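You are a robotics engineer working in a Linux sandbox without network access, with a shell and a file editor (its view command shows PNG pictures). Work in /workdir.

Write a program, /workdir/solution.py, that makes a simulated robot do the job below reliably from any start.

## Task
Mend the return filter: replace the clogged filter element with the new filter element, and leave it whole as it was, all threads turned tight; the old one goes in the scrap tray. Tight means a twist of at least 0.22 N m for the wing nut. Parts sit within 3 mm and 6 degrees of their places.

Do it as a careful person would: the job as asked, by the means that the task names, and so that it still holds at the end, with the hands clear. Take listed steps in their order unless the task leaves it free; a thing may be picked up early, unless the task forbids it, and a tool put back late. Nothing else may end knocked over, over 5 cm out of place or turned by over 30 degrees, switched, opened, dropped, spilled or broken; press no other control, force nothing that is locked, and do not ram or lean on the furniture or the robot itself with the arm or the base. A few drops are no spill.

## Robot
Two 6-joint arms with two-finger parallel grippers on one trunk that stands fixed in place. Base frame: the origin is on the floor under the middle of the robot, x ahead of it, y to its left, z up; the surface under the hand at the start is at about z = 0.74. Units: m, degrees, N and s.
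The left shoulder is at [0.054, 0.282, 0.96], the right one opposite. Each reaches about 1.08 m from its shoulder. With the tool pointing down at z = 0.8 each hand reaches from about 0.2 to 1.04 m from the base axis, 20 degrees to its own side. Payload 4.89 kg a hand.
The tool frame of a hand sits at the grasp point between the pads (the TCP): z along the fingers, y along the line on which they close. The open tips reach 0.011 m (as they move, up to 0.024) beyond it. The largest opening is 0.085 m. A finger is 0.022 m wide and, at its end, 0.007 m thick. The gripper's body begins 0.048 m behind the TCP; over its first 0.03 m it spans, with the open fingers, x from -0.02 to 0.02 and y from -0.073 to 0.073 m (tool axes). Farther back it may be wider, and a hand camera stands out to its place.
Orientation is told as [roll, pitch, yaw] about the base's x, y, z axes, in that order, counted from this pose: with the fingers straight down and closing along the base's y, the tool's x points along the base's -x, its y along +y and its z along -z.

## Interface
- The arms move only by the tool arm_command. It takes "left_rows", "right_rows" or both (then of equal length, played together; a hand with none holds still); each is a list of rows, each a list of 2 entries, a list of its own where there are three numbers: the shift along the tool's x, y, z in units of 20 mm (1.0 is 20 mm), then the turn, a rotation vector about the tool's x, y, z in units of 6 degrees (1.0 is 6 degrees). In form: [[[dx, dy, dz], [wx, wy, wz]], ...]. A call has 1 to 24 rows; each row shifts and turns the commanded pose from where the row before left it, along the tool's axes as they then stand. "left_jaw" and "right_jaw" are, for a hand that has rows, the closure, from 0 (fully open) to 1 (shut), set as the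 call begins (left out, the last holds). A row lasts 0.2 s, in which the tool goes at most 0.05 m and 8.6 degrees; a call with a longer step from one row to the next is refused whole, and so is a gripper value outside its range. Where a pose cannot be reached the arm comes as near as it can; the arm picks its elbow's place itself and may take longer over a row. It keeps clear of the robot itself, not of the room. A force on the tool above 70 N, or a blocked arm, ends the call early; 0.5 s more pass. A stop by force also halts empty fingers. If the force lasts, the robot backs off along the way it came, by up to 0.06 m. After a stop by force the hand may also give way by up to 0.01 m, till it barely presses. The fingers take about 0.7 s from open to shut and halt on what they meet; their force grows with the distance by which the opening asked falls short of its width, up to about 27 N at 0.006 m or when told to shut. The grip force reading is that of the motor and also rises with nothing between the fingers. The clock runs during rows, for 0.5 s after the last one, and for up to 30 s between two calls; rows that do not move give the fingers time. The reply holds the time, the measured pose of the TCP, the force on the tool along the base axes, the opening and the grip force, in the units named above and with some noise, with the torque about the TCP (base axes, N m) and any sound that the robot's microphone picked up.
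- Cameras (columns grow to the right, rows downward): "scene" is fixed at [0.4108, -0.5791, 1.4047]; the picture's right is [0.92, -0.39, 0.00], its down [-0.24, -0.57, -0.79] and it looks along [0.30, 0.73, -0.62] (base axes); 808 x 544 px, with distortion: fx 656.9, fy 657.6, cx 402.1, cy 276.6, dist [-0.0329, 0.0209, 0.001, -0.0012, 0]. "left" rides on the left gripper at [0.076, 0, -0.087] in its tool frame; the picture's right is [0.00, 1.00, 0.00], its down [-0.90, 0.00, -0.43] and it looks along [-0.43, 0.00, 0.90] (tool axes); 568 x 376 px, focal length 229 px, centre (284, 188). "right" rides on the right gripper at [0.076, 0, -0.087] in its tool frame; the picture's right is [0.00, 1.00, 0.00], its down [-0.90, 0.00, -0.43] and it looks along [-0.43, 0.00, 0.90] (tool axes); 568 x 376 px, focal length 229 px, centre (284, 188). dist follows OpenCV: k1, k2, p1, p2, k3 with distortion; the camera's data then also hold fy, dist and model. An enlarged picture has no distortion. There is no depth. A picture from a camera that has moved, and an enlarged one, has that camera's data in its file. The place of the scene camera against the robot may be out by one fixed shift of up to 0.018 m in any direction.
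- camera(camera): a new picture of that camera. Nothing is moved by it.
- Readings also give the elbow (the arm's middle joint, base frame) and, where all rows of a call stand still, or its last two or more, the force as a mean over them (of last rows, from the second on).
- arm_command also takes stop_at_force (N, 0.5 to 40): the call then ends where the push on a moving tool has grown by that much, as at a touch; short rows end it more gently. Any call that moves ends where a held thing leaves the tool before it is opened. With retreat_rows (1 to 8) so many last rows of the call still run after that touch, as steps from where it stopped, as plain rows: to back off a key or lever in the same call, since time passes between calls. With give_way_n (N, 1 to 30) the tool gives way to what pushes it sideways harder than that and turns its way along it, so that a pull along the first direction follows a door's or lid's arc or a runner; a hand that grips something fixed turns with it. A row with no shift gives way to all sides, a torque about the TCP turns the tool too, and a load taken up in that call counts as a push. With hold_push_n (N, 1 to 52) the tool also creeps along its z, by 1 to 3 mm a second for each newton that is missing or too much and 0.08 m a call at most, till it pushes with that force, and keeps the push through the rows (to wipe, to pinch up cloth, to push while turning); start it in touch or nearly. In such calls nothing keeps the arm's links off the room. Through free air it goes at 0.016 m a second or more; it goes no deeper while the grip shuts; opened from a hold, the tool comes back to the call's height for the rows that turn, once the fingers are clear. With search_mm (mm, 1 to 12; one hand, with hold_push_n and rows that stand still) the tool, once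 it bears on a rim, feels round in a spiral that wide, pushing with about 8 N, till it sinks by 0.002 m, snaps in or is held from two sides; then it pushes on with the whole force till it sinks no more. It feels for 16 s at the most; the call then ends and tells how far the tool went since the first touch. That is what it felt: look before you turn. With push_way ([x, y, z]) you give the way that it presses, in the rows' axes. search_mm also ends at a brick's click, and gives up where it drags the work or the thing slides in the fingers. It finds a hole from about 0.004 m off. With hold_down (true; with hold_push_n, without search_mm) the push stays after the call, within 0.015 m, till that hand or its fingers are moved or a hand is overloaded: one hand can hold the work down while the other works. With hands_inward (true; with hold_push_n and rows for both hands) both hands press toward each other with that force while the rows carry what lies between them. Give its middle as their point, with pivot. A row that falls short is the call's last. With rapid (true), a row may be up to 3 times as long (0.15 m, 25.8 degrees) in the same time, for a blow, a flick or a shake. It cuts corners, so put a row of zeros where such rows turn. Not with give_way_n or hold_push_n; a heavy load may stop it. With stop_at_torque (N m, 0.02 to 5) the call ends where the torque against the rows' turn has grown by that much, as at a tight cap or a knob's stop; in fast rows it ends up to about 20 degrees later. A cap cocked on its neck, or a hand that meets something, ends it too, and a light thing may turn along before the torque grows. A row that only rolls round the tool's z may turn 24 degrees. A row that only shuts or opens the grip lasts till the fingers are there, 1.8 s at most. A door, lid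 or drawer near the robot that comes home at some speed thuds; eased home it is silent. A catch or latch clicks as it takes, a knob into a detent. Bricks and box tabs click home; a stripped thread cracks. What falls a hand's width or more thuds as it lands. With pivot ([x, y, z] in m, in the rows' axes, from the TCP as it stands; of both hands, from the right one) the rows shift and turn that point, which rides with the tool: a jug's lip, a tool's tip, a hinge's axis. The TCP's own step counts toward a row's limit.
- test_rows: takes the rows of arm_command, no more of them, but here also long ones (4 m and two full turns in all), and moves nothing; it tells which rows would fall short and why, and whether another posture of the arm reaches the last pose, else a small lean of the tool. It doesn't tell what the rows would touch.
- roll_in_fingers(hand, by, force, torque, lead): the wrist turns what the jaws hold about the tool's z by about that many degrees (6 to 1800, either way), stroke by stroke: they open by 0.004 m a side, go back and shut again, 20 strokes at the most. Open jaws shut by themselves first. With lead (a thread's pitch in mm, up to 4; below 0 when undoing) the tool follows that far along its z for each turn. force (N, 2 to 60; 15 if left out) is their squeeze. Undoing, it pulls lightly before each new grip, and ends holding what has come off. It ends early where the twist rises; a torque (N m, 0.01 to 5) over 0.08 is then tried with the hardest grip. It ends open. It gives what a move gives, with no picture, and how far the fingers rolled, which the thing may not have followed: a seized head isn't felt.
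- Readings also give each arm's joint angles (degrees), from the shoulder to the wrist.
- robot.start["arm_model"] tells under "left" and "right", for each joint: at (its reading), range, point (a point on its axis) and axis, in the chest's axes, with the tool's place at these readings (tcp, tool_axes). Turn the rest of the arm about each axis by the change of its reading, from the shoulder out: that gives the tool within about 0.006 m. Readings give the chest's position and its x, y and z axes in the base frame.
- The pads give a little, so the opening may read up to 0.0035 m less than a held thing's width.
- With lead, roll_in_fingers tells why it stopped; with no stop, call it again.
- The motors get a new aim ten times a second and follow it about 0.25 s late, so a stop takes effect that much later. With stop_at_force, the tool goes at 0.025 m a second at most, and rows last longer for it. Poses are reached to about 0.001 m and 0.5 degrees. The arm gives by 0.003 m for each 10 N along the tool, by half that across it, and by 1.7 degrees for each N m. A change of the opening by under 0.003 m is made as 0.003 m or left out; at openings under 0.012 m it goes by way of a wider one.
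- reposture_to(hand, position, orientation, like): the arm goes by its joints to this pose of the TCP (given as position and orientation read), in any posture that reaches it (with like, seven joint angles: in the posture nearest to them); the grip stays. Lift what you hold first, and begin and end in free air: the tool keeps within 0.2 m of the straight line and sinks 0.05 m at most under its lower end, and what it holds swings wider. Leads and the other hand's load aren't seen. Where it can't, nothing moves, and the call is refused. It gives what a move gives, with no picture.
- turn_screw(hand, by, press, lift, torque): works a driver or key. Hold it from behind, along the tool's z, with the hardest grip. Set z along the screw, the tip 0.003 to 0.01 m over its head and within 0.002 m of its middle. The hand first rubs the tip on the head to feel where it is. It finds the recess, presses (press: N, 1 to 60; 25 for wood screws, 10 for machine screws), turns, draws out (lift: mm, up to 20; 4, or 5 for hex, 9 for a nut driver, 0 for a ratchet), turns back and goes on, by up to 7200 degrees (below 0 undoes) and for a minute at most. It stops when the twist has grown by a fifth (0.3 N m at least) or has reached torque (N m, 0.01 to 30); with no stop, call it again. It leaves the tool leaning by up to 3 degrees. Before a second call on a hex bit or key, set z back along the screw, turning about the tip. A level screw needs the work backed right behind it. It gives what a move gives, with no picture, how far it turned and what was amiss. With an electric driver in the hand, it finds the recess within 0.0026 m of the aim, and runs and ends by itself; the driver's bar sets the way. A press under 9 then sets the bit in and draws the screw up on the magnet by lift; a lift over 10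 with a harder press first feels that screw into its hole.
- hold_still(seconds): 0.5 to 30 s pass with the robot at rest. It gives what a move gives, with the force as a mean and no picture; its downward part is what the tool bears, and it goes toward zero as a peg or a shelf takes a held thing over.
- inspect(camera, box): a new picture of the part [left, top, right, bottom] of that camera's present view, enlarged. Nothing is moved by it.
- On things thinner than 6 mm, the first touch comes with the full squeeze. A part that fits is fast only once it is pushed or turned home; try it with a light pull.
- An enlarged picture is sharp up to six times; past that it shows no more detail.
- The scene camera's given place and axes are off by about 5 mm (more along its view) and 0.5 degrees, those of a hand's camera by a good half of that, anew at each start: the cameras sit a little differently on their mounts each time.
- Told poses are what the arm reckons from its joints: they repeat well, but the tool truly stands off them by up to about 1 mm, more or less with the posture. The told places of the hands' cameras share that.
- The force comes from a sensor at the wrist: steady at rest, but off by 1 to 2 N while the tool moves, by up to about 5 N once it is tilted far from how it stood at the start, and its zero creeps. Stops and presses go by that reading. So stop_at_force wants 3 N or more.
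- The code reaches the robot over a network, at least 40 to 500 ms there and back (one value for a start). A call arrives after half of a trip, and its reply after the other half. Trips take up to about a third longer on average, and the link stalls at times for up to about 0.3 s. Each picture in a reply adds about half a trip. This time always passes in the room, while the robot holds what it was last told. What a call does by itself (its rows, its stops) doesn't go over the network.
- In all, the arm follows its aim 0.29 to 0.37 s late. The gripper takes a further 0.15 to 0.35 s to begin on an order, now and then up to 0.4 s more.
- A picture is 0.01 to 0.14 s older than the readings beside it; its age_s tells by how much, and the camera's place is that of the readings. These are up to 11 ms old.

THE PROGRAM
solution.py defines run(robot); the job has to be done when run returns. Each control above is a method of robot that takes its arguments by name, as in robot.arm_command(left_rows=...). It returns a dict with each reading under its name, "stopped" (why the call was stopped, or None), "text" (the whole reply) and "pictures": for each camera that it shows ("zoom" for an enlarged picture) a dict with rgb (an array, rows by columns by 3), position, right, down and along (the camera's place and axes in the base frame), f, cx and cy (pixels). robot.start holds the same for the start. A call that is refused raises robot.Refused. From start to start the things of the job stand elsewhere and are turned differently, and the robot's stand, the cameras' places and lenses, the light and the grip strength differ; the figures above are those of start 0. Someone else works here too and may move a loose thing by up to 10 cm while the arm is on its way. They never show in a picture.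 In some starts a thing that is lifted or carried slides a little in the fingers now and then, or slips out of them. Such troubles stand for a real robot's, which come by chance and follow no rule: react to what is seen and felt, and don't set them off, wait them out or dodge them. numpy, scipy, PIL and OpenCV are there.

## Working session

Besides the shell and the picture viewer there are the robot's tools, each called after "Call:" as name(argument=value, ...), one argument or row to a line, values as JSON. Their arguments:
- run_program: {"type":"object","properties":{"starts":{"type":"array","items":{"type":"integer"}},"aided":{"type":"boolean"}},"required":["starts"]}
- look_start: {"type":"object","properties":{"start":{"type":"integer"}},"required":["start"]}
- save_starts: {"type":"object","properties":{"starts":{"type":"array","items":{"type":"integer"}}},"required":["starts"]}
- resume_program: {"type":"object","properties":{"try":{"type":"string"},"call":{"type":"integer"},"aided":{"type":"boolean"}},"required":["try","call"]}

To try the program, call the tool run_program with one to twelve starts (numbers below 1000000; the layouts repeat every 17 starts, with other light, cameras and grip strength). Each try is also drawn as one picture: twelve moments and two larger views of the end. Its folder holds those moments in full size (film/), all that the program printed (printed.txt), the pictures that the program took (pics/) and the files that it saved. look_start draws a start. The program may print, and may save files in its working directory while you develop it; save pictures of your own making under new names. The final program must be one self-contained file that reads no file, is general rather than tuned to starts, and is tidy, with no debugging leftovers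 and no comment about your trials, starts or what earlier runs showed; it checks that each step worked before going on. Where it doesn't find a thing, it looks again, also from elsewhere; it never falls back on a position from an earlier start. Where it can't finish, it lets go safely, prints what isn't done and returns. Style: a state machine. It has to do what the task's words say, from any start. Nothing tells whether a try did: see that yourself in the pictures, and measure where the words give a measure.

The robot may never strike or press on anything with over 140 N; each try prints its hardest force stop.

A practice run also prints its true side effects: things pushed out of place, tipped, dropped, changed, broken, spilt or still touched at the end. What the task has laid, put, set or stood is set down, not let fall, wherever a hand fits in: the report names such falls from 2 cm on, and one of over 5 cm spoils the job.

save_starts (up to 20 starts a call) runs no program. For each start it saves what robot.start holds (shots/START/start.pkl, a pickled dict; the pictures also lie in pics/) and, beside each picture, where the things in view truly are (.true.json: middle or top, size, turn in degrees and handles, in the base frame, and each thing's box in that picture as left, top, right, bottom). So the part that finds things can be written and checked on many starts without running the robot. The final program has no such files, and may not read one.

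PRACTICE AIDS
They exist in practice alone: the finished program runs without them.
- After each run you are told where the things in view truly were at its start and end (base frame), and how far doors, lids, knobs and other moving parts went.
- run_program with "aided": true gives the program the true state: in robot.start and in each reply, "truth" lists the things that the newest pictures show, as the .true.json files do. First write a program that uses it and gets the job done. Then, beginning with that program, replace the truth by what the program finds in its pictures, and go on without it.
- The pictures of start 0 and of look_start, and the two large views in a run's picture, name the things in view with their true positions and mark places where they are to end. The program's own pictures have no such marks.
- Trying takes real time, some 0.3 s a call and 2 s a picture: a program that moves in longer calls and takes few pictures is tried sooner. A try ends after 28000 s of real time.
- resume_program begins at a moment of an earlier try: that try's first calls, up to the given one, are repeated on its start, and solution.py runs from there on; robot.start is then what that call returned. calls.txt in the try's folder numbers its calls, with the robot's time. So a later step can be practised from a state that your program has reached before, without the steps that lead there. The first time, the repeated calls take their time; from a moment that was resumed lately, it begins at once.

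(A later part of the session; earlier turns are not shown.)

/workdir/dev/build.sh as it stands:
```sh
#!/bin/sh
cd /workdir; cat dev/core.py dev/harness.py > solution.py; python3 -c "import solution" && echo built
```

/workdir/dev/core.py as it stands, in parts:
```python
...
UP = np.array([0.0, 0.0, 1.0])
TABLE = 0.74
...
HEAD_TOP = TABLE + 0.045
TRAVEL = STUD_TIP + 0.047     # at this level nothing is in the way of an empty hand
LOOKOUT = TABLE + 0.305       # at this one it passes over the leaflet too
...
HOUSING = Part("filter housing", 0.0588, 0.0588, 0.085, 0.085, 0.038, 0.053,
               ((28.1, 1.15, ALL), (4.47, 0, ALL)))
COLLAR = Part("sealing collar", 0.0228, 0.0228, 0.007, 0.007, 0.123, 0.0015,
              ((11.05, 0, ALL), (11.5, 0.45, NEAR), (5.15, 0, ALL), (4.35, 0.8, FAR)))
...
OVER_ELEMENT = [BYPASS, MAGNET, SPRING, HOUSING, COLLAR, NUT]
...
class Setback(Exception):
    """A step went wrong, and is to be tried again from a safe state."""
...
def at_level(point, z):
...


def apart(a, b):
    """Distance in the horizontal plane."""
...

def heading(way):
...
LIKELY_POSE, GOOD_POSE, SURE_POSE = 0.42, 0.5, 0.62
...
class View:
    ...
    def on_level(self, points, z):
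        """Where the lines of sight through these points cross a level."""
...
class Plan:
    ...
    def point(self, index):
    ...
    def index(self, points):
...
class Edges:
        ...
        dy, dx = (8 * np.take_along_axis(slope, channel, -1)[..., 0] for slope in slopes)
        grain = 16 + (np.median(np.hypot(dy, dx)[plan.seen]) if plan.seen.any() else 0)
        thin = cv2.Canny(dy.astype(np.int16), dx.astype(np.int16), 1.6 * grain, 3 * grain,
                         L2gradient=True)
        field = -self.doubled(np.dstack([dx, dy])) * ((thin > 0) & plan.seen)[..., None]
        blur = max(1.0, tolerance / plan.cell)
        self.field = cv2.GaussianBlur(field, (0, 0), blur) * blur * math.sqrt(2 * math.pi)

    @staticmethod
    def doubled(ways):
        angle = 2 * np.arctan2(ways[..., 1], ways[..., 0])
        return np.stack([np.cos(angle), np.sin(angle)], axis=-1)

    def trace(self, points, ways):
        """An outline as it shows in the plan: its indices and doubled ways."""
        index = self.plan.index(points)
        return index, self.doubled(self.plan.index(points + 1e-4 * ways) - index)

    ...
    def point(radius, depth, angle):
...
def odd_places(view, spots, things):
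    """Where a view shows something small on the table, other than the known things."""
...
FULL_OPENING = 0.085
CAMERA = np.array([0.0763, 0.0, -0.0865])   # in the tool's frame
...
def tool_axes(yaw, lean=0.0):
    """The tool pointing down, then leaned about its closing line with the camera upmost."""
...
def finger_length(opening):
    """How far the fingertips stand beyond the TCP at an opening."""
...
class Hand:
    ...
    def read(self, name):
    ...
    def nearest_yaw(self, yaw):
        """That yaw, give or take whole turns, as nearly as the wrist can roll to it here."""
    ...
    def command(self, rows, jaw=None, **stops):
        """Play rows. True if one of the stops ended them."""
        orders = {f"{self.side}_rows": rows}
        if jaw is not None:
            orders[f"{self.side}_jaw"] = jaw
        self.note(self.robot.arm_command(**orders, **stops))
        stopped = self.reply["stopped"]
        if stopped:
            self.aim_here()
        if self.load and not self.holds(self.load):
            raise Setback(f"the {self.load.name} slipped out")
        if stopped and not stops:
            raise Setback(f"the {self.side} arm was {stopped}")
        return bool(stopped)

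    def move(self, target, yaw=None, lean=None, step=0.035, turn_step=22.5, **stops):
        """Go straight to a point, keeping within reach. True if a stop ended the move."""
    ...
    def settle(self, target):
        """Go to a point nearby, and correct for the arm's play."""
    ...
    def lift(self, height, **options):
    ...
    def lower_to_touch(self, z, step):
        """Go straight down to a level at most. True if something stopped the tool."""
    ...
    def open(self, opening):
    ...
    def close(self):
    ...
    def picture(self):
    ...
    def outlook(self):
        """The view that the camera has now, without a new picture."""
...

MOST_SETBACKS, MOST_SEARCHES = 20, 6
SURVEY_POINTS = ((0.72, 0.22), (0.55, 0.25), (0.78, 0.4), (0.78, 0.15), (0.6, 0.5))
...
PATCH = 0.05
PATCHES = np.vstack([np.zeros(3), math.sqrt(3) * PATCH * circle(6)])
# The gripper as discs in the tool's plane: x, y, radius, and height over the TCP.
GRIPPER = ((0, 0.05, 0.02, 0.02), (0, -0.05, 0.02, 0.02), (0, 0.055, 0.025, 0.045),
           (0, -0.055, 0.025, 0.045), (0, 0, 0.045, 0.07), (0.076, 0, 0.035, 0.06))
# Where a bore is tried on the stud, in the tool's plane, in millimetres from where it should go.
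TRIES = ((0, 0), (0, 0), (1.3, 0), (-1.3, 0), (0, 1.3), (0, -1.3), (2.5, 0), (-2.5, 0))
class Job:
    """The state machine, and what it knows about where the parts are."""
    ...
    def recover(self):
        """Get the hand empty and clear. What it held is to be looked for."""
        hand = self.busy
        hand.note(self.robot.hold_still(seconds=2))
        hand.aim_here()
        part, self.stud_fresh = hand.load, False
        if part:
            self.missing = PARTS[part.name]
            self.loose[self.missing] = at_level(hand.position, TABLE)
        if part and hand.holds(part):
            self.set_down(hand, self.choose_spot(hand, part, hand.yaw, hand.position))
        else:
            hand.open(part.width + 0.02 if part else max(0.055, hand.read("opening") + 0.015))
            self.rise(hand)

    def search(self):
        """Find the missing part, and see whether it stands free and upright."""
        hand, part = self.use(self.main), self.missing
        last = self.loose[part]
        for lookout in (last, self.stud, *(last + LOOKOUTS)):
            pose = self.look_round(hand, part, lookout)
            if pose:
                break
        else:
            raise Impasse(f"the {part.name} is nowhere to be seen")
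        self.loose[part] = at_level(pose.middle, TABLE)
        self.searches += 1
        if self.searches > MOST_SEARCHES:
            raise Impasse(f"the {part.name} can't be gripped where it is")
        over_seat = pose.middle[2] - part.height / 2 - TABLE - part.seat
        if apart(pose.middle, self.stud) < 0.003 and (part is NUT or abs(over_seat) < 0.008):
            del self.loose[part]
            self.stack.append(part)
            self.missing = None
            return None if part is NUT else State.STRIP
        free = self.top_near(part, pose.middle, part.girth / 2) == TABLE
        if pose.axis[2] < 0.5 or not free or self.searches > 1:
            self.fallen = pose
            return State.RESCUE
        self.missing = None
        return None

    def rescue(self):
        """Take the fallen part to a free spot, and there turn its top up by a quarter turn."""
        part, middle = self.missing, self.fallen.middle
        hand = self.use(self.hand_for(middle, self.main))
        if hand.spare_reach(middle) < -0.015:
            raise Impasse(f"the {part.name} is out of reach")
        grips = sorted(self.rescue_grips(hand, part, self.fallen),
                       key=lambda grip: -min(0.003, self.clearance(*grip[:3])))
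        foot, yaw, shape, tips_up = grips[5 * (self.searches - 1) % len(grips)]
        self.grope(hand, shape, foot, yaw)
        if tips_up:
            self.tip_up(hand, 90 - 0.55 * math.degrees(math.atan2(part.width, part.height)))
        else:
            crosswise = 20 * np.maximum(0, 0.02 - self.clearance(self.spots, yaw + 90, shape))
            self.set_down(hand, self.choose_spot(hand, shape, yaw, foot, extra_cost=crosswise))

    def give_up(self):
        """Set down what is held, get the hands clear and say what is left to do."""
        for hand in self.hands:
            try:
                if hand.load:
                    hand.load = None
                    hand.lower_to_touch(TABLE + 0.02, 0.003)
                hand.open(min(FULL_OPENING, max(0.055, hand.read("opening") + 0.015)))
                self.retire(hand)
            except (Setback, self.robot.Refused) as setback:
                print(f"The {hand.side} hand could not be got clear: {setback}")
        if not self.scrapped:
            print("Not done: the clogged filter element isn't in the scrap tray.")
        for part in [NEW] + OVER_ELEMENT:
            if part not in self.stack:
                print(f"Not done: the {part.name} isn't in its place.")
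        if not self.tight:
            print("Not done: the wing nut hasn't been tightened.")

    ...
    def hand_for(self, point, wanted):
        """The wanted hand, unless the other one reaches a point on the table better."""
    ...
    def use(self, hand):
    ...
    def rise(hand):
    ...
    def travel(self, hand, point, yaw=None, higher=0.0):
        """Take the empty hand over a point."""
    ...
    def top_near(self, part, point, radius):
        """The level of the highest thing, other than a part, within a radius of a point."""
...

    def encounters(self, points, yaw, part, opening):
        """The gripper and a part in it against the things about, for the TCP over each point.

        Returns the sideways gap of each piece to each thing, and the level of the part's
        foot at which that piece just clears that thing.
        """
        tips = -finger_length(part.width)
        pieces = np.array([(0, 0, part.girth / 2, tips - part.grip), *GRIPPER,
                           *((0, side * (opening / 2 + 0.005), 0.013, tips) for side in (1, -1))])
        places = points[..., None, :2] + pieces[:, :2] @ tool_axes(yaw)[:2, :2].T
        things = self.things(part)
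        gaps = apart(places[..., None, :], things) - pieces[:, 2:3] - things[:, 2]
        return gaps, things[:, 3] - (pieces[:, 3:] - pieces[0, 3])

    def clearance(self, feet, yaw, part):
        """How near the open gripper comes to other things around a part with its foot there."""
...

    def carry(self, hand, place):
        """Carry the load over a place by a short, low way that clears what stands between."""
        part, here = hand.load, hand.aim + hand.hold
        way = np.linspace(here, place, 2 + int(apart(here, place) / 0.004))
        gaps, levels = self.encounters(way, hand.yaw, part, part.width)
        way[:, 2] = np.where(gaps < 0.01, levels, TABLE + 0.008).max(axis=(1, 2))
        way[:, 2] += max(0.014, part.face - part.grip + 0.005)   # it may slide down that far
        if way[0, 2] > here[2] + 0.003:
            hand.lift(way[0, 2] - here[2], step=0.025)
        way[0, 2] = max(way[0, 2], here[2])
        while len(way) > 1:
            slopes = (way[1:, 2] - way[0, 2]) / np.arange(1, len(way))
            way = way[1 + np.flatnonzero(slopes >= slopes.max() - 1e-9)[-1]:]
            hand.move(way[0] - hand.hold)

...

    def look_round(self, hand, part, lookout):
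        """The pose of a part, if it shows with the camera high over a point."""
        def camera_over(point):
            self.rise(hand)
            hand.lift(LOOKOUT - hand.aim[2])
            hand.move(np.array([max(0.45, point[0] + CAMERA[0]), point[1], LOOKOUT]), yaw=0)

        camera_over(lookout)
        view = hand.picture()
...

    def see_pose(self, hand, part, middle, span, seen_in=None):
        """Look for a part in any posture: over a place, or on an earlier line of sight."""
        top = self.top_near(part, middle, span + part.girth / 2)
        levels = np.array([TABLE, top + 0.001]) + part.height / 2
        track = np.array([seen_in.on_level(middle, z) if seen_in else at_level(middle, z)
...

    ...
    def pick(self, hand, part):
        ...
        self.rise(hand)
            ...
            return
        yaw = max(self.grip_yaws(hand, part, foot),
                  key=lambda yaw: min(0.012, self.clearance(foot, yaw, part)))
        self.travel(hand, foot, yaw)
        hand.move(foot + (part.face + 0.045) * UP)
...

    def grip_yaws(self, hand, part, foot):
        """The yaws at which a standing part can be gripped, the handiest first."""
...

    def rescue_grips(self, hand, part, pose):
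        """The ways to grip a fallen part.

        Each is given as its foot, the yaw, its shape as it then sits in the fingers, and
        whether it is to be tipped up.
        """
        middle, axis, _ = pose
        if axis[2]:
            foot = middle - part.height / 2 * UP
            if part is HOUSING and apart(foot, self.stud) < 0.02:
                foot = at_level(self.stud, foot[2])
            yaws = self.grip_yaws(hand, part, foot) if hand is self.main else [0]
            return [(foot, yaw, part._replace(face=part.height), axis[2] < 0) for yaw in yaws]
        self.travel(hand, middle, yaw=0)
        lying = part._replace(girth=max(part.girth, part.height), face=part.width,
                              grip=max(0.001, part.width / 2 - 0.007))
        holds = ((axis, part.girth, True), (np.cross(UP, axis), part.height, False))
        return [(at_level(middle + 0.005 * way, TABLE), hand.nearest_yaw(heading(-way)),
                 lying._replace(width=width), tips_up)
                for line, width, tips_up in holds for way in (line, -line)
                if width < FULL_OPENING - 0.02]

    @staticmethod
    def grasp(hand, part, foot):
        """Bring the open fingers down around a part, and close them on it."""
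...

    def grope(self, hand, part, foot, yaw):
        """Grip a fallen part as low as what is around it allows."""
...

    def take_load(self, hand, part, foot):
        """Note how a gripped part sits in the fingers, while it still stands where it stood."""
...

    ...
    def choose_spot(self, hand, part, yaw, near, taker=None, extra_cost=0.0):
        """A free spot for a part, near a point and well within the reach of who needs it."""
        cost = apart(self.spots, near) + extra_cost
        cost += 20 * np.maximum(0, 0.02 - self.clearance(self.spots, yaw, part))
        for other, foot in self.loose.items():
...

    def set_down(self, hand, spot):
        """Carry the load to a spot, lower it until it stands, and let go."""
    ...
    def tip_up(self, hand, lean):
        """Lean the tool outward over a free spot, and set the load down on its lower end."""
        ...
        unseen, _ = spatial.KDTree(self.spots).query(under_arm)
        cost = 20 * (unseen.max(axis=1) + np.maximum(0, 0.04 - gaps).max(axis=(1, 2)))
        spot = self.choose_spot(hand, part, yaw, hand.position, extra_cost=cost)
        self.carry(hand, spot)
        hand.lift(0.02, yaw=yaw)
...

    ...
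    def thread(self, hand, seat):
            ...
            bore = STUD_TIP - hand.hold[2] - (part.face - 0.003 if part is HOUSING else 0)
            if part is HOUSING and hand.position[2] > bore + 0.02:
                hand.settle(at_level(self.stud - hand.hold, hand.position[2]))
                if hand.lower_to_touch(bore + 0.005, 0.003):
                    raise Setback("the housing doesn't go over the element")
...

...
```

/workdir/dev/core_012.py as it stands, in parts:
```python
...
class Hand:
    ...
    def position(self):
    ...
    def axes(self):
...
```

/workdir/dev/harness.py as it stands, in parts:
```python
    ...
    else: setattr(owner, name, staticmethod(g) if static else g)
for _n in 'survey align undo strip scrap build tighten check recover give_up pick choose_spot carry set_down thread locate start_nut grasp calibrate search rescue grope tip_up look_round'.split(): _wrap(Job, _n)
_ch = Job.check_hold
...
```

```bash
cd /workdir && ls runs/019_start2/film | tail -5; ls runs/019_start2; python3 dev/mont.py 1 1000 $(ls runs/019_start2/film/* | tail -2)
```

```text
07_220s.png
08_279s.png
09_383s.png
10_474s.png
11_576s.png
calls.txt
film
film.png
fits.pkl
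log.txt
pics
printed.txt
solution.py
```

View /tmp/m.png

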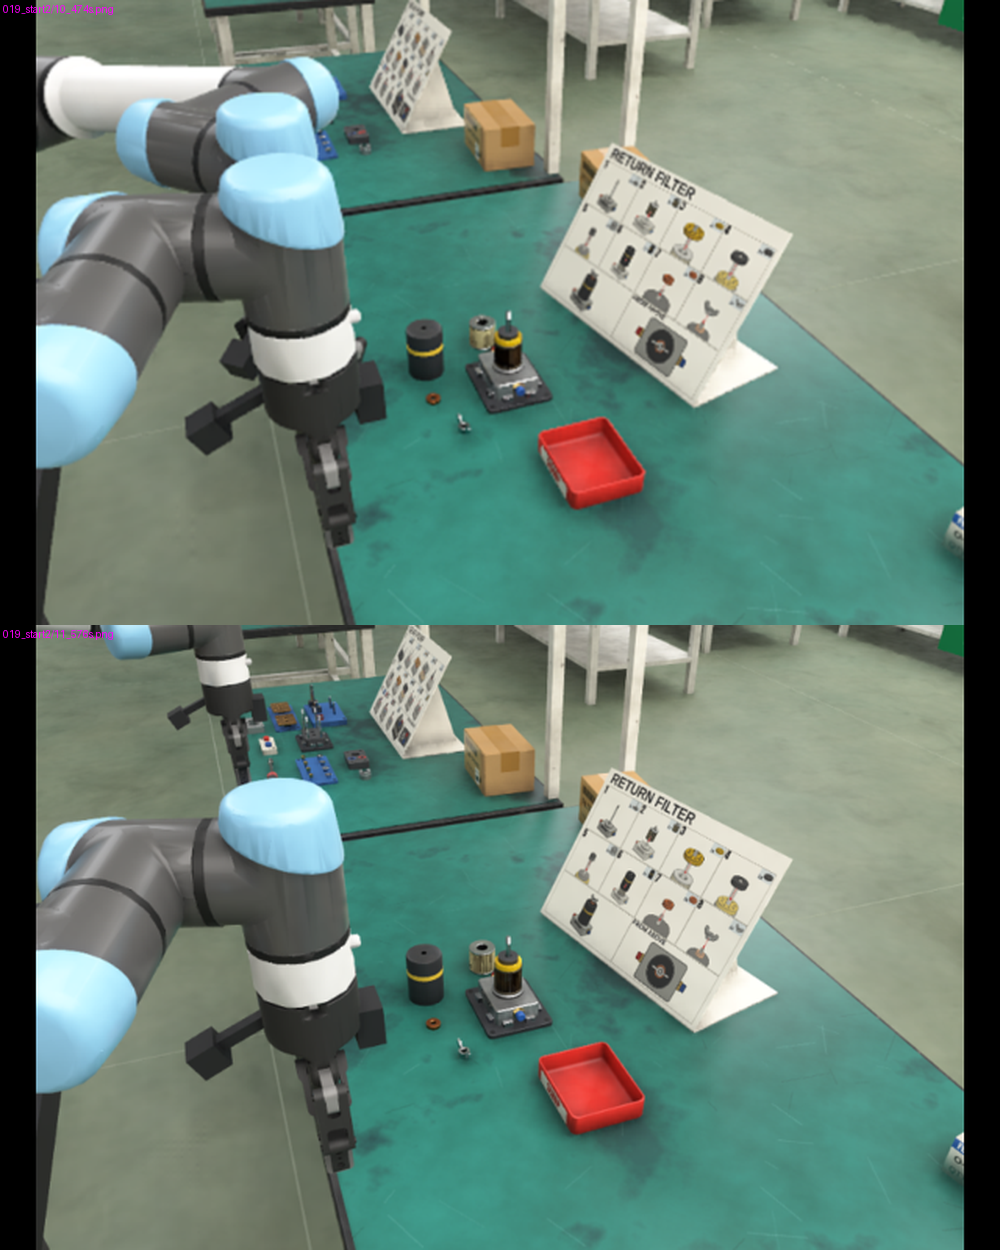

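```bash
cd /workdir && python3 - <<'EOF'
p='dev/core.py'; s=open(p).read()
def rep(a,b,n=1):
    global s
    assert s.count(a)==n,(a,s.count(a))
    s=s.replace(a,b)
# A
rep('''                hand.settle(at_level(self.stud - hand.hold, hand.position[2]))
''','''                hand.settle(self.stud - hand.hold - 0.016 * UP)   # its rim around the stud
''')
rep("if part is HOUSING and hand.position[2] > bore + 0.02:","if part is HOUSING and hand.position[2] > bore + 0.04:")
# B
rep('''        hand, part = self.use(self.main), self.missing
        last = self.loose[part]''','''        part = self.missing
        last = self.loose[part]''')
rep("pose = self.look_round(hand, part, lookout)","pose = self.look_round(part, lookout)")
i=s.index('    def look_round(self'); j=s.index('    def see_pose(self')
s=s[:i]+'''    def camera_over(self, hand, point):
        self.rise(self.use(hand))
        hand.lift(LOOKOUT - hand.aim[2])
        hand.move(np.array([max(0.45, point[0] + CAMERA[0]), point[1], LOOKOUT]), yaw=0)

    def look_round(self, part, lookout):
        """The pose of a part, if it shows with a camera high over a point."""
        hand = self.main
        self.camera_over(hand, lookout)
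        view = hand.picture()
        places = sorted(odd_places(view, self.spots, self.things(part)),
                        key=lambda place: apart(place, lookout))
        poses = [self.see_pose(hand, part, view.on_level(place, TABLE + part.height / 2), PATCH)
                 for place in places[:6]]
        if all(pose.score < SURE_POSE for pose in poses):
            poses += [self.see_pose(hand, part, place, PATCH) for place in lookout + PATCHES]
        tried = []
        for pose in sorted(poses, key=lambda pose: -pose.score)[:3]:
            if pose.score > LIKELY_POSE and all(apart(pose.middle, spot) > 0.01 for spot in tried):
                tried.append(pose.middle)
                pose = self.look_closely(part, pose.middle, view)
                if pose.score > GOOD_POSE:
                    return pose
        return None

    def look_closely(self, part, middle, seen_in):
        """The pose of a part from right above it, and then from low down and aslant."""
        hand = self.hand_for(middle, self.main)
        self.camera_over(hand, middle)
        pose = self.see_pose(hand, part, middle, 0.012, seen_in)
        if pose.score < LIKELY_POSE:
            return pose
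        above = hand.outlook()
        hand.move(at_level(pose.middle, LOOKOUT),
                  np.clip(heading(self.stud - pose.middle + (0.03, 0, 0)), -90, 90))
        hand.lift(TRAVEL - LOOKOUT)
        span = max(0.0025 if hand.calibrated else 0.007, part.height / 12)
        return self.see_pose(hand, part, pose.middle, span, above)

'''+s[j:]
# C
rep('''        if stopped and not stops:
''','''        if stopped and (not stops or "blocked" in stopped):
''')
rep('''        cost = 20 * (unseen.max(axis=1) + np.maximum(0, 0.04 - gaps).max(axis=(1, 2)))
''','''        cost = 20 * (unseen.max(axis=1) + np.maximum(0, 0.04 - gaps).max(axis=(1, 2)))
        cost += 100 * np.maximum(0, 0.09 - hand.outward * self.spots[:, 1])   # or the wrist dips
''')
rep('''        if part and hand.holds(part):
            self.set_down(''','''        if part and hand.holds(part):
            if hand.lean:
                self.rise(hand)
            self.set_down(''')
# D
i=s.index('    def encounters(self'); j=s.index('    def carry(self')
s=s[:i]+'''    def encounters(self, points, yaw, part, opening, lean=0.0):
        """The gripper and a part in it against the things about, for the TCP over each point.

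        Returns the sideways gap of each piece to each thing, and the level of the part's
        foot at which that piece just clears that thing.
        """
        tips = finger_length(part.width)
        pieces = np.array([(0, 0, tips + part.grip, part.girth / 2), *GRIPPER,
                           *((0, side * (opening / 2 + 0.005), tips, 0.013) for side in (1, -1))])
        places = pieces[:, :3] @ tool_axes(yaw, lean).T
        things = self.things(part)
        gaps = apart((points[..., None, :] + places)[..., None, :], things) - things[:, 2]
        return gaps - pieces[:, 3:], things[:, 3] - (places[:, 2:] - places[0, 2])

    def crowding(self, margin, part, feet, yaw, lean=0.0):
        """How far, in all, things come within a margin of the open gripper around a part."""
        gaps, levels = self.encounters(feet, yaw, part, part.width + 0.02, lean)
        low = feet[..., 2, None, None] < levels + 0.005
        return (low * np.maximum(0, margin - gaps)).max(axis=-1).sum(axis=-1)

'''+s[j:]
rep('''# The gripper as discs in the tool's plane: x, y, radius, and height over the TCP.
GRIPPER = ((0, 0.05, 0.02, 0.02), (0, -0.05, 0.02, 0.02), (0, 0.055, 0.025, 0.045),
           (0, -0.055, 0.025, 0.045), (0, 0, 0.045, 0.07), (0.076, 0, 0.035, 0.06))
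''','''# The gripper as level discs: each one's middle in the tool's frame, and its radius.
GRIPPER = ((0, 0.05, -0.02, 0.02), (0, -0.05, -0.02, 0.02), (0, 0.055, -0.045, 0.025),
           (0, -0.055, -0.045, 0.025), (0, 0, -0.07, 0.045), (0.076, 0, -0.06, 0.035))
''')
rep('''        yaw = max(self.grip_yaws(hand, part, foot),
                  key=lambda yaw: min(0.012, self.clearance(foot, yaw, part)))
''','''        yaw = min(self.grip_yaws(hand, part, foot),
                  key=lambda yaw: self.crowding(0.012, part, foot, yaw))
''')
rep("cost += 20 * np.maximum(0, 0.02 - self.clearance(self.spots, yaw, part))","cost += 20 * self.crowding(0.02, part, self.spots, yaw)")
i=s.index('        grips = sorted(self.rescue_grips'); j=s.index('    def give_up(self):')
s=s[:i]+'''        grips = sorted(self.rescue_grips(hand, part, self.fallen),
                       key=lambda grip: self.crowding(0.003, *grip[:4]))
        grip = grips[5 * (self.searches - 1) % len(grips)]
        self.grope(hand, grip)
        if grip.tips_up:
            self.tip_up(hand, 90 - 0.55 * math.degrees(math.atan2(part.width, part.height)))
        else:
            crosswise = 20 * self.crowding(0.02, grip.shape, self.spots, grip.yaw + 90)
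            self.set_down(hand, self.choose_spot(hand, grip.shape, grip.yaw, grip.foot,
                                                 extra_cost=crosswise))

'''+s[j:]
i=s.index('    def rescue_grips(self'); j=s.index('    @staticmethod\n    def grasp(')
s=s[:i]+'''    def rescue_grips(self, hand, part, pose):
        """The ways to grip a fallen part, the handiest first."""
        middle, axis, _ = pose
        self.travel(hand, middle, yaw=0)
        if axis[2]:
            foot = middle - part.height / 2 * UP
            if part is HOUSING and apart(foot, self.stud) < 0.02:
                foot = at_level(self.stud, foot[2])
            yaws = self.grip_yaws(hand, part, foot) if hand.calibrated else [0]
            shape = part._replace(face=part.height)
            grips = [Grip(shape, foot, yaw, 0, axis[2] < 0) for yaw in yaws]
            if foot[2] < HEAD_TOP and part.height < 0.02:   # leaning may clear the housing
                grips += [Grip(shape, foot, hand.nearest_yaw(yaw + turn), -15, axis[2] < 0)
                          for turn in (0, 180) for yaw in yaws]
            return grips
        lying = part._replace(girth=max(part.girth, part.height), face=part.width,
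                              grip=max(0.001, part.width / 2 - 0.007))
        holds = ((axis, part.girth, True), (np.cross(UP, axis), part.height, False))
        return [Grip(lying._replace(width=width), at_level(middle + 0.005 * way, TABLE),
                     hand.nearest_yaw(heading(-way)), 0, tips_up)
                for line, width, tips_up in holds for way in (line, -line)
                if width < FULL_OPENING - 0.02]

'''+s[j:]
i=s.index('    def grope(self'); j=s.index('    def take_load(')
s=s[:i]+'''    def grope(self, hand, grip):
        """Grip a fallen part as low as what is around it allows."""
        part, foot, yaw, lean, _ = grip
        opening, fingers = part.width + 0.02, finger_length(part.width)
        hand.open(opening)
        self.travel(hand, foot, yaw)
        top = max(foot[2] + part.face, self.top_near(part, foot, 0.11))
        hand.move(at_level(foot, top + fingers + 0.01), lean=lean)
        if hand.lower_to_touch(max(TABLE, foot[2] - 0.006) + part.grip + fingers, 0.003):
            hand.lift(fingers - finger_length(opening) + 0.001)
        hand.close()
        if abs(hand.read("opening") - part.width) > 0.005:
            raise Setback(f"the fingers didn't close on the {part.name}")
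        hand.load, self.searches = part, 0
        hand.held = hand.axes.T @ UP * min(-fingers, foot[2] - hand.position[2])
        hand.lift(0.012, step=0.004)

'''+s[j:]
rep('''MOST_SETBACKS, MOST_SEARCHES''','''# A way to take a fallen part: its shape as it sits in the fingers, where it rests, the tool's
# turn, and whether it is then to be tipped up.
Grip = namedtuple("Grip", "shape foot yaw lean tips_up")
MOST_SETBACKS, MOST_SEARCHES''')
open(p,'w').write(s)
EOF
grep -n "clearance" dev/core.py; awk 'length>100{print FILENAME": "FNR}' dev/core.py
cat > /tmp/tc.py <<'EOF'
import sys; sys.path.insert(0,'/workdir/dev')
import core, core_017 as old
from core import *
def job(m,stack):
    j=m.Job.__new__(m.Job); j.stud=np.array([.785,.14,.881]); j.tray=np.array([.825,-.085,.744]); j.stack=[m.OLD]+m.OVER_ELEMENT[:stack]; j.loose={m.NEW:np.array([.864,.283,.74])}
    return j
j=job(core,4); o=job(old,4)
pts=np.array([[.7,.1,.74],[.6,.2,.74]])
for yaw in (0,40):
    a=j.encounters(pts,yaw,COLLAR,.04); b=o.encounters(pts,yaw,old.COLLAR,.04)
    print(np.abs(a[0]-b[0]).max(),np.abs(a[1]-b[1]).max())
for foot in ([.711,.141,.74],[.734,.14,.748],[.785,.21,.74],[.85,.15,.74],[.68,.1,.74]):
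    foot=np.array(foot)
    g=[(y,0) for y in sorted(range(-90,91,15),key=abs)]+[(y+t,-15) for t in (0,180) for y in sorted(range(-90,91,15),key=abs)]
    g=sorted(g,key=lambda k:j.crowding(.003,COLLAR,foot,*k))
    print(foot,[(k,round(1000*j.crowding(.003,COLLAR,foot,*k))) for k in (g[0],g[1],g[2],g[5],g[10],g[15])])
EOF
python3 /tmp/tc.py
```

```text
5.551115123125783e-17 0.0
5.551115123125783e-17 0.0
[0.711 0.141 0.74 ] [((0, 0), 80), ((-15, 0), 87), ((15, 0), 88), ((15, -15), 98), ((-45, 0), 120), ((210, -15), 130)]
[0.734 0.14  0.748] [((0, -15), 167), ((0, 0), 168), ((-15, -15), 168), ((15, 0), 169), ((-45, -15), 188), ((45, 0), 204)]
[0.785 0.21  0.74 ] [((-90, 0), 95), ((-75, 0), 106), ((-90, -15), 106), ((255, -15), 112), ((225, -15), 136), ((90, -15), 150)]
[0.85 0.15 0.74] [((195, -15), 121), ((180, -15), 122), ((210, -15), 132), ((150, -15), 146), ((-15, -15), 166), ((-30, 0), 172)]
[0.68 0.1  0.74] [((0, 0), 0), ((15, 0), 0), ((30, 0), 0), ((30, -15), 0), ((45, -15), 5), ((-30, 0), 15)]
```

```bash
cd /workdir && python3 - <<'EOF'
p='dev/core.py'; s=open(p).read()
def rep(a,b,n=1):
    global s
    assert s.count(a)==n,(a,s.count(a))
    s=s.replace(a,b)
rep('''            shape = part._replace(face=part.height)
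            grips = [Grip(shape, foot, yaw, 0, axis[2] < 0) for yaw in yaws]
            if foot[2] < HEAD_TOP and part.height < 0.02:   # leaning may clear the housing
                grips += [Grip(shape, foot, hand.nearest_yaw(yaw + turn), -15, axis[2] < 0)
                          for turn in (0, 180) for yaw in yaws]
            return grips
''','''            lean = 0
            if self.top_near(part, foot, 0.052) > foot[2] + part.grip + 0.09:   # close by the stack
                yaws, lean = yaws + [hand.nearest_yaw(yaw + 180) for yaw in yaws], -15
            return [Grip(part._replace(face=part.height), foot, yaw, lean, axis[2] < 0)
                    for yaw in yaws]
''')
open(p,'w').write(s)
EOF
awk 'length>100{print FILENAME": "FNR}' dev/core.py
sed -i "s/^_DROP\['parts'\] = .*/_DROP['parts'] = {'lement': 0.3, 'spring': 0.1, 'ousing': 0.3, 'ng nut': 0.6, 's disc': 0.15, 't ring': 0.2, 'collar': 0.7}/" dev/drop.py
sed -i "s/ look_round'.split()/ look_round look_closely'.split()/" dev/harness.py
cat dev/core.py dev/harness.py dev/drop.py > solution.py && python3 -c "import solution" && echo ok
```

```text
ok
```

Call:
run_program(
  starts=[9,15,7,10,16,8,1,5],
  aided=true,
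)

```text
start 9: the program ran to its end; ended at 1002 s after 663 calls; force stops 0; side effects: none; picture: runs/020_start9/film.png
truly, at the start (base frame, m): new filter element middle [0.787, 0.287, 0.762], turned -25.0 degrees; filter housing middle [0.785, -0.01, 0.82], turned -90.0 degrees; sealing collar middle [0.785, -0.01, 0.866], turned -90.0 degrees; wing nut middle [0.785, -0.01, 0.879], turned -90.0 degrees; filter scrap top [0.825, -0.235, 0.744], turned -90.0 degrees; scrap tray middle [0.825, -0.235, 0.757], turned -90.0 degrees
truly, at the end (base frame, m): new filter element middle [0.785, -0.01, 0.807], turned -25.0 degrees; filter housing middle [0.785, -0.01, 0.82], turned -90.0 degrees; sealing collar middle [0.785, -0.01, 0.866], turned -88.0 degrees; wing nut middle [0.785, -0.01, 0.879], turned 84.0 degrees; clogged filter element middle [0.825, -0.235, 0.766], turned -90.0 degrees; filter scrap top [0.825, -0.235, 0.744], turned -90.0 degrees
STRIP: the sealing collar slipped out
STRIP: the filter housing slipped out
BUILD: the sealing collar slipped out
The filter is mended, and the clogged element is in the scrap tray.

start 15: the program ran to its end; ended at 345 s after 265 calls; force stops 0; side effects: filter seal on the floor; picture: runs/020_start15/film.png
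truly, at the start (base frame, m): new filter element middle [0.869, 0.311, 0.762], turned 1.0 degrees; filter housing middle [0.885, 0.09, 0.82], turned -90.0 degrees; sealing collar middle [0.885, 0.09, 0.866], turned -90.0 degrees; wing nut middle [0.885, 0.09, 0.879], turned -90.0 degrees; filter scrap top [0.925, -0.135, 0.744], turned -90.0 degrees
truly, at the end (base frame, m): new filter element middle [0.869, 0.311, 0.762], turned 1.0 degrees; filter housing middle [0.885, 0.09, 0.82], turned -90.0 degrees; wing nut middle [0.79, 0.191, 0.749], turned -86.0 degrees; filter scrap top [0.925, -0.135, 0.744], turned -90.0 degrees
STRIP: the sealing collar slipped out
SEARCH: the sealing collar is nowhere to be seen
Not done: the clogged filter element isn't in the scrap tray.
Not done: the new filter element isn't in its place.
Not done: the sealing collar isn't in its place.
Not done: the wing nut isn't in its place.
Not done: the wing nut hasn't been tightened.

start 7: the program ran to its end; ended at 1305 s after 754 calls; force stops 0; side effects: none; picture: runs/020_start7/film.png
truly, at the start (base frame, m): new filter element middle [0.864, 0.283, 0.762], turned 127.0 degrees; filter housing middle [0.785, 0.14, 0.82], turned -90.0 degrees; sealing collar middle [0.785, 0.14, 0.866], turned -90.0 degrees; wing nut middle [0.785, 0.14, 0.879], turned -90.0 degrees; filter scrap top [0.825, -0.085, 0.744], turned -90.0 degrees
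truly, at the end (base frame, m): filter housing middle [0.786, 0.14, 0.82], turned -101.0 degrees; sealing collar middle [0.737, 0.139, 0.751], turned -88.0 degrees; wing nut middle [0.73, 0.021, 0.749], turned -90.0 degrees; clogged filter element middle [0.824, -0.085, 0.766], turned -1.0 degrees; filter scrap top [0.825, -0.085, 0.744], turned -90.0 degrees
SCRAP: the clogged filter element slipped out
BUILD: the element spring slipped out
BUILD: the sealing collar slipped out
RESCUE: the fingers didn't close on the sealing collar
RESCUE: the fingers didn't close on the sealing collar
RESCUE: the fingers didn't close on the sealing collar
RESCUE: the fingers didn't close on the sealing collar
RESCUE: the fingers didn't close on the sealing collar
RESCUE: the fingers didn't close on the sealing collar
SEARCH: the sealing collar can't be gripped where it is
Not done: the sealing collar isn't in its place.
Not done: the wing nut isn't in its place.
Not done: the wing nut hasn't been tightened.

start 10: the program ran to its end; ended at 1067 s after 742 calls; force stops 0; side effects: none; picture: runs/020_start10/film.png
truly, at the start (base frame, m): new filter element middle [0.803, 0.201, 0.762], turned -127.0 degrees; filter housing middle [0.735, -0.06, 0.82], turned -90.0 degrees; sealing collar middle [0.735, -0.06, 0.866], turned -90.0 degrees; wing nut middle [0.735, -0.06, 0.879], turned -90.0 degrees; filter scrap top [0.775, -0.285, 0.744], turned -90.0 degrees; scrap tray middle [0.775, -0.285, 0.757], turned -90.0 degrees; filter head middle [0.735, -0.06, 0.814], turned -90.0 degrees
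truly, at the end (base frame, m): new filter element middle [0.735, -0.06, 0.807], turned -131.0 degrees; filter housing middle [0.735, -0.06, 0.82], turned -91.0 degrees; sealing collar middle [0.735, -0.06, 0.866], turned -91.0 degrees; wing nut middle [0.735, -0.06, 0.879], turned 80.0 degrees; clogged filter element middle [0.774, -0.285, 0.766], turned -90.0 degrees; filter scrap top [0.775, -0.285, 0.744], turned -90.0 degrees; scrap tray middle [0.775, -0.285, 0.757], turned -90.0 degrees
BUILD: the new filter element slipped out
BUILD: the bypass disc is no longer where it was
BUILD: the bypass disc slipped out
BUILD: the magnet ring slipped out
BUILD: the wing nut slipped out
The filter is mended, and the clogged element is in the scrap tray.

start 16: the program ran to its end; ended at 588 s after 359 calls; force stops 0; side effects: none; picture: runs/020_start16/film.png
truly, at the start (base frame, m): new filter element middle [0.732, 0.038, 0.762], turned -16.0 degrees; filter housing middle [0.835, -0.06, 0.82], turned -90.0 degrees; sealing collar middle [0.835, -0.06, 0.866], turned -90.0 degrees; wing nut middle [0.835, -0.06, 0.879], turned -90.0 degrees; filter scrap top [0.875, -0.285, 0.744], turned -90.0 degrees; filter head middle [0.835, -0.06, 0.814], turned -90.0 degrees
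truly, at the end (base frame, m): new filter element middle [0.732, 0.038, 0.762], turned -16.0 degrees; filter housing middle [0.835, -0.06, 0.82], turned -91.0 degrees; sealing collar middle [0.772, -0.065, 0.748], turned -101.0 degrees; wing nut middle [0.727, -0.151, 0.749], turned -151.0 degrees; filter scrap top [0.875, -0.285, 0.744], turned -90.0 degrees
UNDO: the wing nut slipped out
STRIP: the sealing collar slipped out
RESCUE: the fingers didn't close on the sealing collar
RESCUE: the fingers didn't close on the sealing collar
RESCUE: the fingers didn't close on the sealing collar
RESCUE: the fingers didn't close on the sealing collar
RESCUE: the fingers didn't close on the sealing collar
RESCUE: the fingers didn't close on the sealing collar
SEARCH: the sealing collar can't be gripped where it is
Not done: the clogged filter element isn't in the scrap tray.
Not done: the new filter element isn't in its place.
Not done: the sealing collar isn't in its place.
Not done: the wing nut isn't in its place.
Not done: the wing nut hasn't been tightened.

start 8: the program ran to its end; ended at 828 s after 639 calls; force stops 0; side effects: none; picture: runs/020_start8/film.png
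truly, at the start (base frame, m): new filter element middle [0.868, 0.234, 0.762], turned 154.0 degrees; filter housing middle [0.835, 0.04, 0.82], turned -90.0 degrees; sealing collar middle [0.835, 0.04, 0.866], turned -90.0 degrees; wing nut middle [0.835, 0.04, 0.879], turned -90.0 degrees; filter scrap top [0.875, -0.185, 0.744], turned -90.0 degrees
truly, at the end (base frame, m): new filter element middle [0.835, 0.039, 0.807], turned 153.0 degrees; bypass disc middle [0.835, 0.04, 0.833], turned -91.0 degrees; magnet ring middle [0.835, 0.04, 0.841], turned -91.0 degrees; element spring middle [0.836, 0.04, 0.851], turned -91.0 degrees; filter housing middle [0.835, 0.04, 0.82], turned -88.0 degrees; sealing collar middle [0.835, 0.04, 0.866], turned -85.0 degrees; wing nut middle [0.835, 0.04, 0.879], turned -95.0 degrees; clogged filter element middle [0.87, -0.183, 0.766], turned -90.0 degrees; filter scrap top [0.875, -0.185, 0.744], turned -90.0 degrees
UNDO: the wing nut slipped out
STRIP: the sealing collar slipped out
STRIP: the bypass disc slipped out
The filter is mended, and the clogged element is in the scrap tray.

start 1: the program ran to its end; ended at 997 s after 603 calls; force stops 0; side effects: none; picture: runs/020_start1/film.png
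truly, at the start (base frame, m): new filter element middle [0.707, 0.223, 0.762], turned -97.0 degrees; filter housing middle [0.835, 0.09, 0.82], turned -90.0 degrees; sealing collar middle [0.835, 0.09, 0.866], turned -90.0 degrees; wing nut middle [0.835, 0.09, 0.879], turned -90.0 degrees; filter scrap top [0.875, -0.135, 0.744], turned -90.0 degrees
truly, at the end (base frame, m): new filter element middle [0.835, 0.09, 0.807], turned -98.0 degrees; bypass disc middle [0.835, 0.09, 0.833], turned -90.0 degrees; magnet ring middle [0.835, 0.09, 0.841], turned -90.0 degrees; element spring middle [0.836, 0.089, 0.851], turned -90.0 degrees; filter housing middle [0.835, 0.09, 0.82], turned -90.0 degrees; sealing collar middle [0.835, 0.089, 0.866], turned 135.0 degrees; wing nut middle [0.835, 0.09, 0.879], turned 81.0 degrees; clogged filter element middle [0.87, -0.132, 0.766], turned -87.0 degrees; filter scrap top [0.875, -0.135, 0.744], turned -90.0 degrees
STRIP: the sealing collar slipped out
SCRAP: the clogged filter element slipped out
The filter is mended, and the clogged element is in the scrap tray.

start 5: the program ran to its end; ended at 347 s after 307 calls; force stops 0; side effects: none; picture: runs/020_start5/film.png
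truly, at the start (base frame, m): new filter element middle [0.646, 0.044, 0.762], turned 147.0 degrees; filter housing middle [0.735, -0.01, 0.82], turned -90.0 degrees; sealing collar middle [0.735, -0.01, 0.866], turned -90.0 degrees; wing nut middle [0.735, -0.01, 0.879], turned -90.0 degrees; filter scrap top [0.775, -0.235, 0.744], turned -90.0 degrees; scrap tray middle [0.775, -0.235, 0.757], turned -90.0 degrees; filter head middle [0.735, -0.01, 0.814], turned -90.0 degrees
truly, at the end (base frame, m): new filter element middle [0.646, 0.044, 0.762], turned 147.0 degrees; filter housing middle [0.735, -0.01, 0.82], turned -90.0 degrees; sealing collar middle [0.199, 0.042, 0.049], turned 108.0 degrees; wing nut middle [0.66, -0.13, 0.749], turned 92.0 degrees; filter scrap top [0.775, -0.235, 0.744], turned -90.0 degrees; scrap tray middle [0.775, -0.235, 0.757], turned -90.0 degrees
UNDO: the wing nut slipped out
STRIP: the sealing collar slipped out
SEARCH: the sealing collar is nowhere to be seen
Not done: the clogged filter element isn't in the scrap tray.
Not done: the new filter element isn't in its place.
Not done: the sealing collar isn't in its place.
Not done: the wing nut isn't in its place.
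Not done: the wing nut hasn't been tightened.
```

```bash
cd /workdir && for r in 7 16; do n=$(grep -n "DROP seal" runs/020_start$r/log.txt | head -1 | cut -d: -f1); sed -n "$n,\$p" runs/020_start$r/log.txt | grep -E "POSE.*0025|!!|_force|ft_jaw=1|ht_jaw=1" | cut -c1-170 | head -22; echo; done; for r in 9 8 1; do grep -E "DROP seal|POSE  collar.*0025|>> (grope|grasp).*collar" runs/020_start$r/log.txt | cut -c1-150; done
```

```text
!! DROP sealing collar [0.7251 0.1405 0.8617]
558 t=971 l n1 d=[0 0 0] w=[0 0 0] ft_jaw=1.00 p=[0.7346, 0.1408, 0.9028] o=[-0.2, 0.2, -0.1] F=[0.1, 0.5, 0.2] Tz=0.0 op=0.0 g=26.0  
!! SETBACK carry the sealing collar slipped out
      POSE  collar z130 span=0.0025 score=0.68 m=[0.7362 0.1382 0.7525] ax=[0. 0. 1.] 0.1s T e=[-1 -1  1] tilt 0 yaw -88.0
582 t=1011 l n24 d=[18.6  0.  69.4] w=[0. 0. 0.] _force=4.00 p=[0.7357, 0.1378, 0.8434] o=[-0.1, -14.6, 0.3] F=[0.7, 0.7, 0.4] Tz=-0.01 op=0.0429 g=0.1  
583 t=1016 l n24 d=[18.6  0.  69.4] w=[0. 0. 0.] _force=4.00 p=[0.7347, 0.1376, 0.7969] o=[-0.1, -14.6, 0.3] F=[0.5, 1.1, 0.6] Tz=-0.02 op=0.0429 g=0.1 STOP stopped in ro
584 t=1017 l n10 d=[ 7.3  0.  27.2] w=[0. 0. 0.] _force=4.00 p=[0.7347, 0.1376, 0.7969] o=[-0.1, -14.6, 0.3] F=[0.4, 1.4, 1.2] Tz=-0.03 op=0.0429 g=0.2 STOP stopped in ro
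586 t=1021 l n1 d=[0 0 0] w=[0 0 0] ft_jaw=1.00 p=[0.7349, 0.1378, 0.7999] o=[-0.1, -14.6, 0.3] F=[0.6, 0.8, -0.3] Tz=-0.01 op=0.0 g=27.7  
!! SETBACK grope the fingers didn't close on the sealing collar
      POSE  collar z139 span=0.0025 score=0.69 m=[0.7372 0.1385 0.7495] ax=[0. 0. 1.] 0.1s T e=[ 0 -1 -2] tilt 0 yaw -88.0
611 t=1062 l n24 d=[18.6  0.  69.4] w=[0. 0. 0.] _force=4.00 p=[0.7376, 0.1382, 0.8841] o=[0.1, -14.8, 44.8] F=[-0.1, 1.2, 0.5] Tz=-0.02 op=0.0433 g=0.1 STOP stopped in r
612 t=1063 l n24 d=[18.4  0.  68.6] w=[0. 0. 0.] _force=4.00 p=[0.7377, 0.1379, 0.8841] o=[0.1, -14.8, 44.9] F=[-0.1, 1.2, 1.5] Tz=-0.01 op=0.0437 g=0.3 STOP stopped in r
614 t=1067 l n1 d=[0 0 0] w=[0 0 0] ft_jaw=1.00 p=[0.7368, 0.138, 0.8869] o=[0.1, -14.8, 44.8] F=[0.8, 1.1, 0.0] Tz=0.0 op=0.0 g=27.5  
!! SETBACK grope the fingers didn't close on the sealing collar
      POSE  collar z148 span=0.0025 score=0.68 m=[0.737  0.1386 0.7495] ax=[0. 0. 1.] 0.1s T e=[ 0  0 -2] tilt 0 yaw -88.0
639 t=1110 l n24 d=[18.6  0.  69.3] w=[0. 0. 0.] _force=4.00 p=[0.737, 0.1383, 0.8548] o=[0.1, -15.1, -150.1] F=[0.7, 0.4, -0.5] Tz=0.0 op=0.0429 g=0.1 STOP stopped in ro
640 t=1112 l n24 d=[18.4  0.  68.9] w=[0. 0. 0.] _force=4.00 p=[0.7369, 0.1382, 0.853] o=[0.1, -15.1, -150.1] F=[0.3, -0.1, 0.3] Tz=0.0 op=0.0429 g=0.1 STOP stopped in ro
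641 t=1114 l n24 d=[18.1  0.  67.5] w=[0. 0. 0.] _force=4.00 p=[0.7367, 0.1381, 0.8508] o=[0.1, -15.1, -150.1] F=[0.3, -0.4, 0.1] Tz=-0.01 op=0.0429 g=0.0 STOP stopped in
642 t=1115 l n24 d=[18.2  0.  68. ] w=[0. 0. 0.] _force=4.00 p=[0.7365, 0.1386, 0.8501] o=[0.1, -15.0, -150.2] F=[0.2, -0.5, 0.7] Tz=-0.01 op=0.0429 g=0.1 STOP stopped in
644 t=1118 l n1 d=[0 0 0] w=[0 0 0] ft_jaw=1.00 p=[0.7364, 0.1384, 0.8529] o=[0.1, -15.1, -150.1] F=[0.8, -0.3, 0.0] Tz=-0.02 op=0.0 g=25.4  
!! SETBACK grope the fingers didn't close on the sealing collar
      POSE  collar z157 span=0.0025 score=0.71 m=[0.7365 0.1388 0.7525] ax=[0. 0. 1.] 0.1s T e=[0 0 1] tilt 0 yaw -88.0

!! DROP sealing collar [ 0.8075 -0.0624  0.8911]
149 t=240 r n1 d=[0 0 0] w=[0 0 0] ht_jaw=1.00 p=[0.7894, -0.0637, 0.9025] o=[0.1, 0.0, 0.2] F=[0.7, -0.4, -0.3] Tz=0.0 op=0.0 g=26.0  
!! SETBACK carry the sealing collar slipped out
      POSE  collar z40 span=0.0025 score=0.66 m=[ 0.7703 -0.0649  0.7525] ax=[0. 0. 1.] 0.1s T e=[-2  0  4] tilt 156 yaw -101.0
175 t=279 r n24 d=[18.6  0.  69.3] w=[0. 0. 0.] _force=4.00 p=[0.7699, -0.0654, 0.8428] o=[-0.2, -14.9, 44.9] F=[0.2, 0.3, -1.1] Tz=0.01 op=0.0429 g=0.1  
176 t=284 r n24 d=[18.6  0.  69.3] w=[0. 0. 0.] _force=4.00 p=[0.7692, -0.0658, 0.7956] o=[-0.2, -14.9, 44.9] F=[0.1, 0.3, -0.5] Tz=0.01 op=0.0429 g=0.0 STOP stopped in r
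177 t=285 r n9 d=[ 7.  0. 26.] w=[0. 0. 0.] _force=4.00 p=[0.7692, -0.0658, 0.7956] o=[-0.2, -14.9, 45.0] F=[0.0, 0.6, -0.2] Tz=0.0 op=0.0429 g=0.1 STOP stopped in row 3 
179 t=288 r n1 d=[0 0 0] w=[0 0 0] ht_jaw=1.00 p=[0.7695, -0.0658, 0.7982] o=[-0.2, -14.9, 45.0] F=[0.1, 0.2, -1.5] Tz=-0.01 op=0.0 g=23.8  
!! SETBACK grope the fingers didn't close on the sealing collar
      POSE  collar z51 span=0.0025 score=0.64 m=[ 0.7703 -0.0648  0.7525] ax=[0. 0. 1.] 0.1s T e=[-2  0  4] tilt 156 yaw -101.0
206 t=331 r n24 d=[18.6  0.  69.4] w=[0. 0. 0.] _force=4.00 p=[0.7699, -0.0652, 0.8433] o=[-0.2, -14.8, 29.9] F=[0.2, 0.2, -1.3] Tz=0.01 op=0.0429 g=0.1  
207 t=337 r n24 d=[18.6  0.  69.4] w=[0. 0. 0.] _force=4.00 p=[0.7695, -0.0654, 0.7777] o=[-0.2, -14.8, 29.9] F=[0.2, 0.0, -0.2] Tz=0.03 op=0.0429 g=0.0 STOP stopped in r
208 t=338 r n4 d=[2.3 0.  8.7] w=[0. 0. 0.] _force=4.00 p=[0.7693, -0.0654, 0.7776] o=[-0.2, -14.8, 29.9] F=[0.0, 0.0, -0.1] Tz=0.03 op=0.0429 g=0.1 STOP stopped in row 3
210 t=341 r n1 d=[0 0 0] w=[0 0 0] ht_jaw=1.00 p=[0.7697, -0.0655, 0.7806] o=[-0.2, -14.8, 29.9] F=[0.4, 0.1, -1.7] Tz=0.01 op=0.0 g=24.6  
!! SETBACK grope the fingers didn't close on the sealing collar
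      POSE  collar z62 span=0.0025 score=0.66 m=[ 0.7704 -0.0651  0.7525] ax=[0. 0. 1.] 0.1s T e=[-2  0  4] tilt 156 yaw -101.0
237 t=384 r n24 d=[18.6  0.  69.4] w=[0. 0. 0.] _force=4.00 p=[0.7713, -0.0649, 0.8427] o=[0.1, -15.2, 165.0] F=[0.3, 0.3, -0.1] Tz=0.02 op=0.0429 g=0.0  
238 t=387 r n24 d=[18.6  0.  69.4] w=[0. 0. 0.] _force=4.00 p=[0.771, -0.0648, 0.8121] o=[0.1, -15.2, 165.0] F=[-0.3, 0.6, -0.2] Tz=0.02 op=0.0429 g=0.0 STOP stopped in r
239 t=389 r n15 d=[11.2  0.  41.9] w=[0. 0. 0.] _force=4.00 p=[0.7709, -0.0645, 0.811] o=[0.0, -15.1, 165.0] F=[-0.1, 0.7, -0.1] Tz=0.02 op=0.0429 g=0.0 STOP stopped in r
240 t=390 r n15 d=[10.9  0.  40.9] w=[0. 0. 0.] _force=4.00 p=[0.7707, -0.0642, 0.8101] o=[0.1, -15.1, 165.0] F=[-0.6, 0.5, 0.0] Tz=0.02 op=0.0429 g=0.0 STOP stopped in r
242 t=393 r n1 d=[0 0 0] w=[0 0 0] ht_jaw=1.00 p=[0.7713, -0.0649, 0.813] o=[0.1, -15.2, 165.0] F=[0.1, 0.4, -0.2] Tz=0.01 op=0.0 g=24.9  
!! SETBACK grope the fingers didn't close on the sealing collar

>> grasp right sealing collar
!! DROP sealing collar [ 0.665  -0.0099  0.7703]
      POSE  collar z31 span=0.0025 score=0.75 m=[ 0.6613 -0.0098  0.7435] ax=[0. 0. 1.] 0.0s T e=[-1  0  0] tilt 0 yaw -90.0
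>> grasp right sealing collar
!! DROP sealing collar [ 0.7016 -0.0107  0.8235]
      POSE  collar z105 span=0.0025 score=0.74 m=[ 0.7154 -0.0095  0.7435] ax=[0. 0. 1.] 0.1s T e=[-1  1  0] tilt 0 yaw -88.0
      POSE  collar z109 span=0.0025 score=0.78 m=[0.6422 0.0299 0.7435] ax=[0. 0. 1.] 0.0s T e=[0 1 0] tilt 0 yaw -88.0
>> grasp right sealing collar
>> grasp left sealing collar
!! DROP sealing collar [0.7777 0.0404 0.8666]
      POSE  collar z41 span=0.0025 score=0.70 m=[0.7546 0.0421 0.7435] ax=[0. 0. 1.] 0.0s T e=[0 0 0] tilt 180 yaw -84.0
      POSE  collar z44 span=0.0025 score=0.72 m=[0.6906 0.0609 0.7435] ax=[0. 0. 1.] 0.0s T e=[0 0 0] tilt 180 yaw -84.0
>> grasp left sealing collar
>> grasp left sealing collar
!! DROP sealing collar [0.752  0.0905 0.8269]
      POSE  collar z35 span=0.0025 score=0.70 m=[0.7545 0.0643 0.7435] ax=[0. 0. 1.] 0.0s T e=[0 1 0] tilt 180 yaw 136.0
      POSE  collar z38 span=0.0025 score=0.70 m=[0.6901 0.0393 0.7435] ax=[0. 0. 1.] 0.0s T e=[0 1 0] tilt 180 yaw 136.0
>> grasp left sealing collar
```

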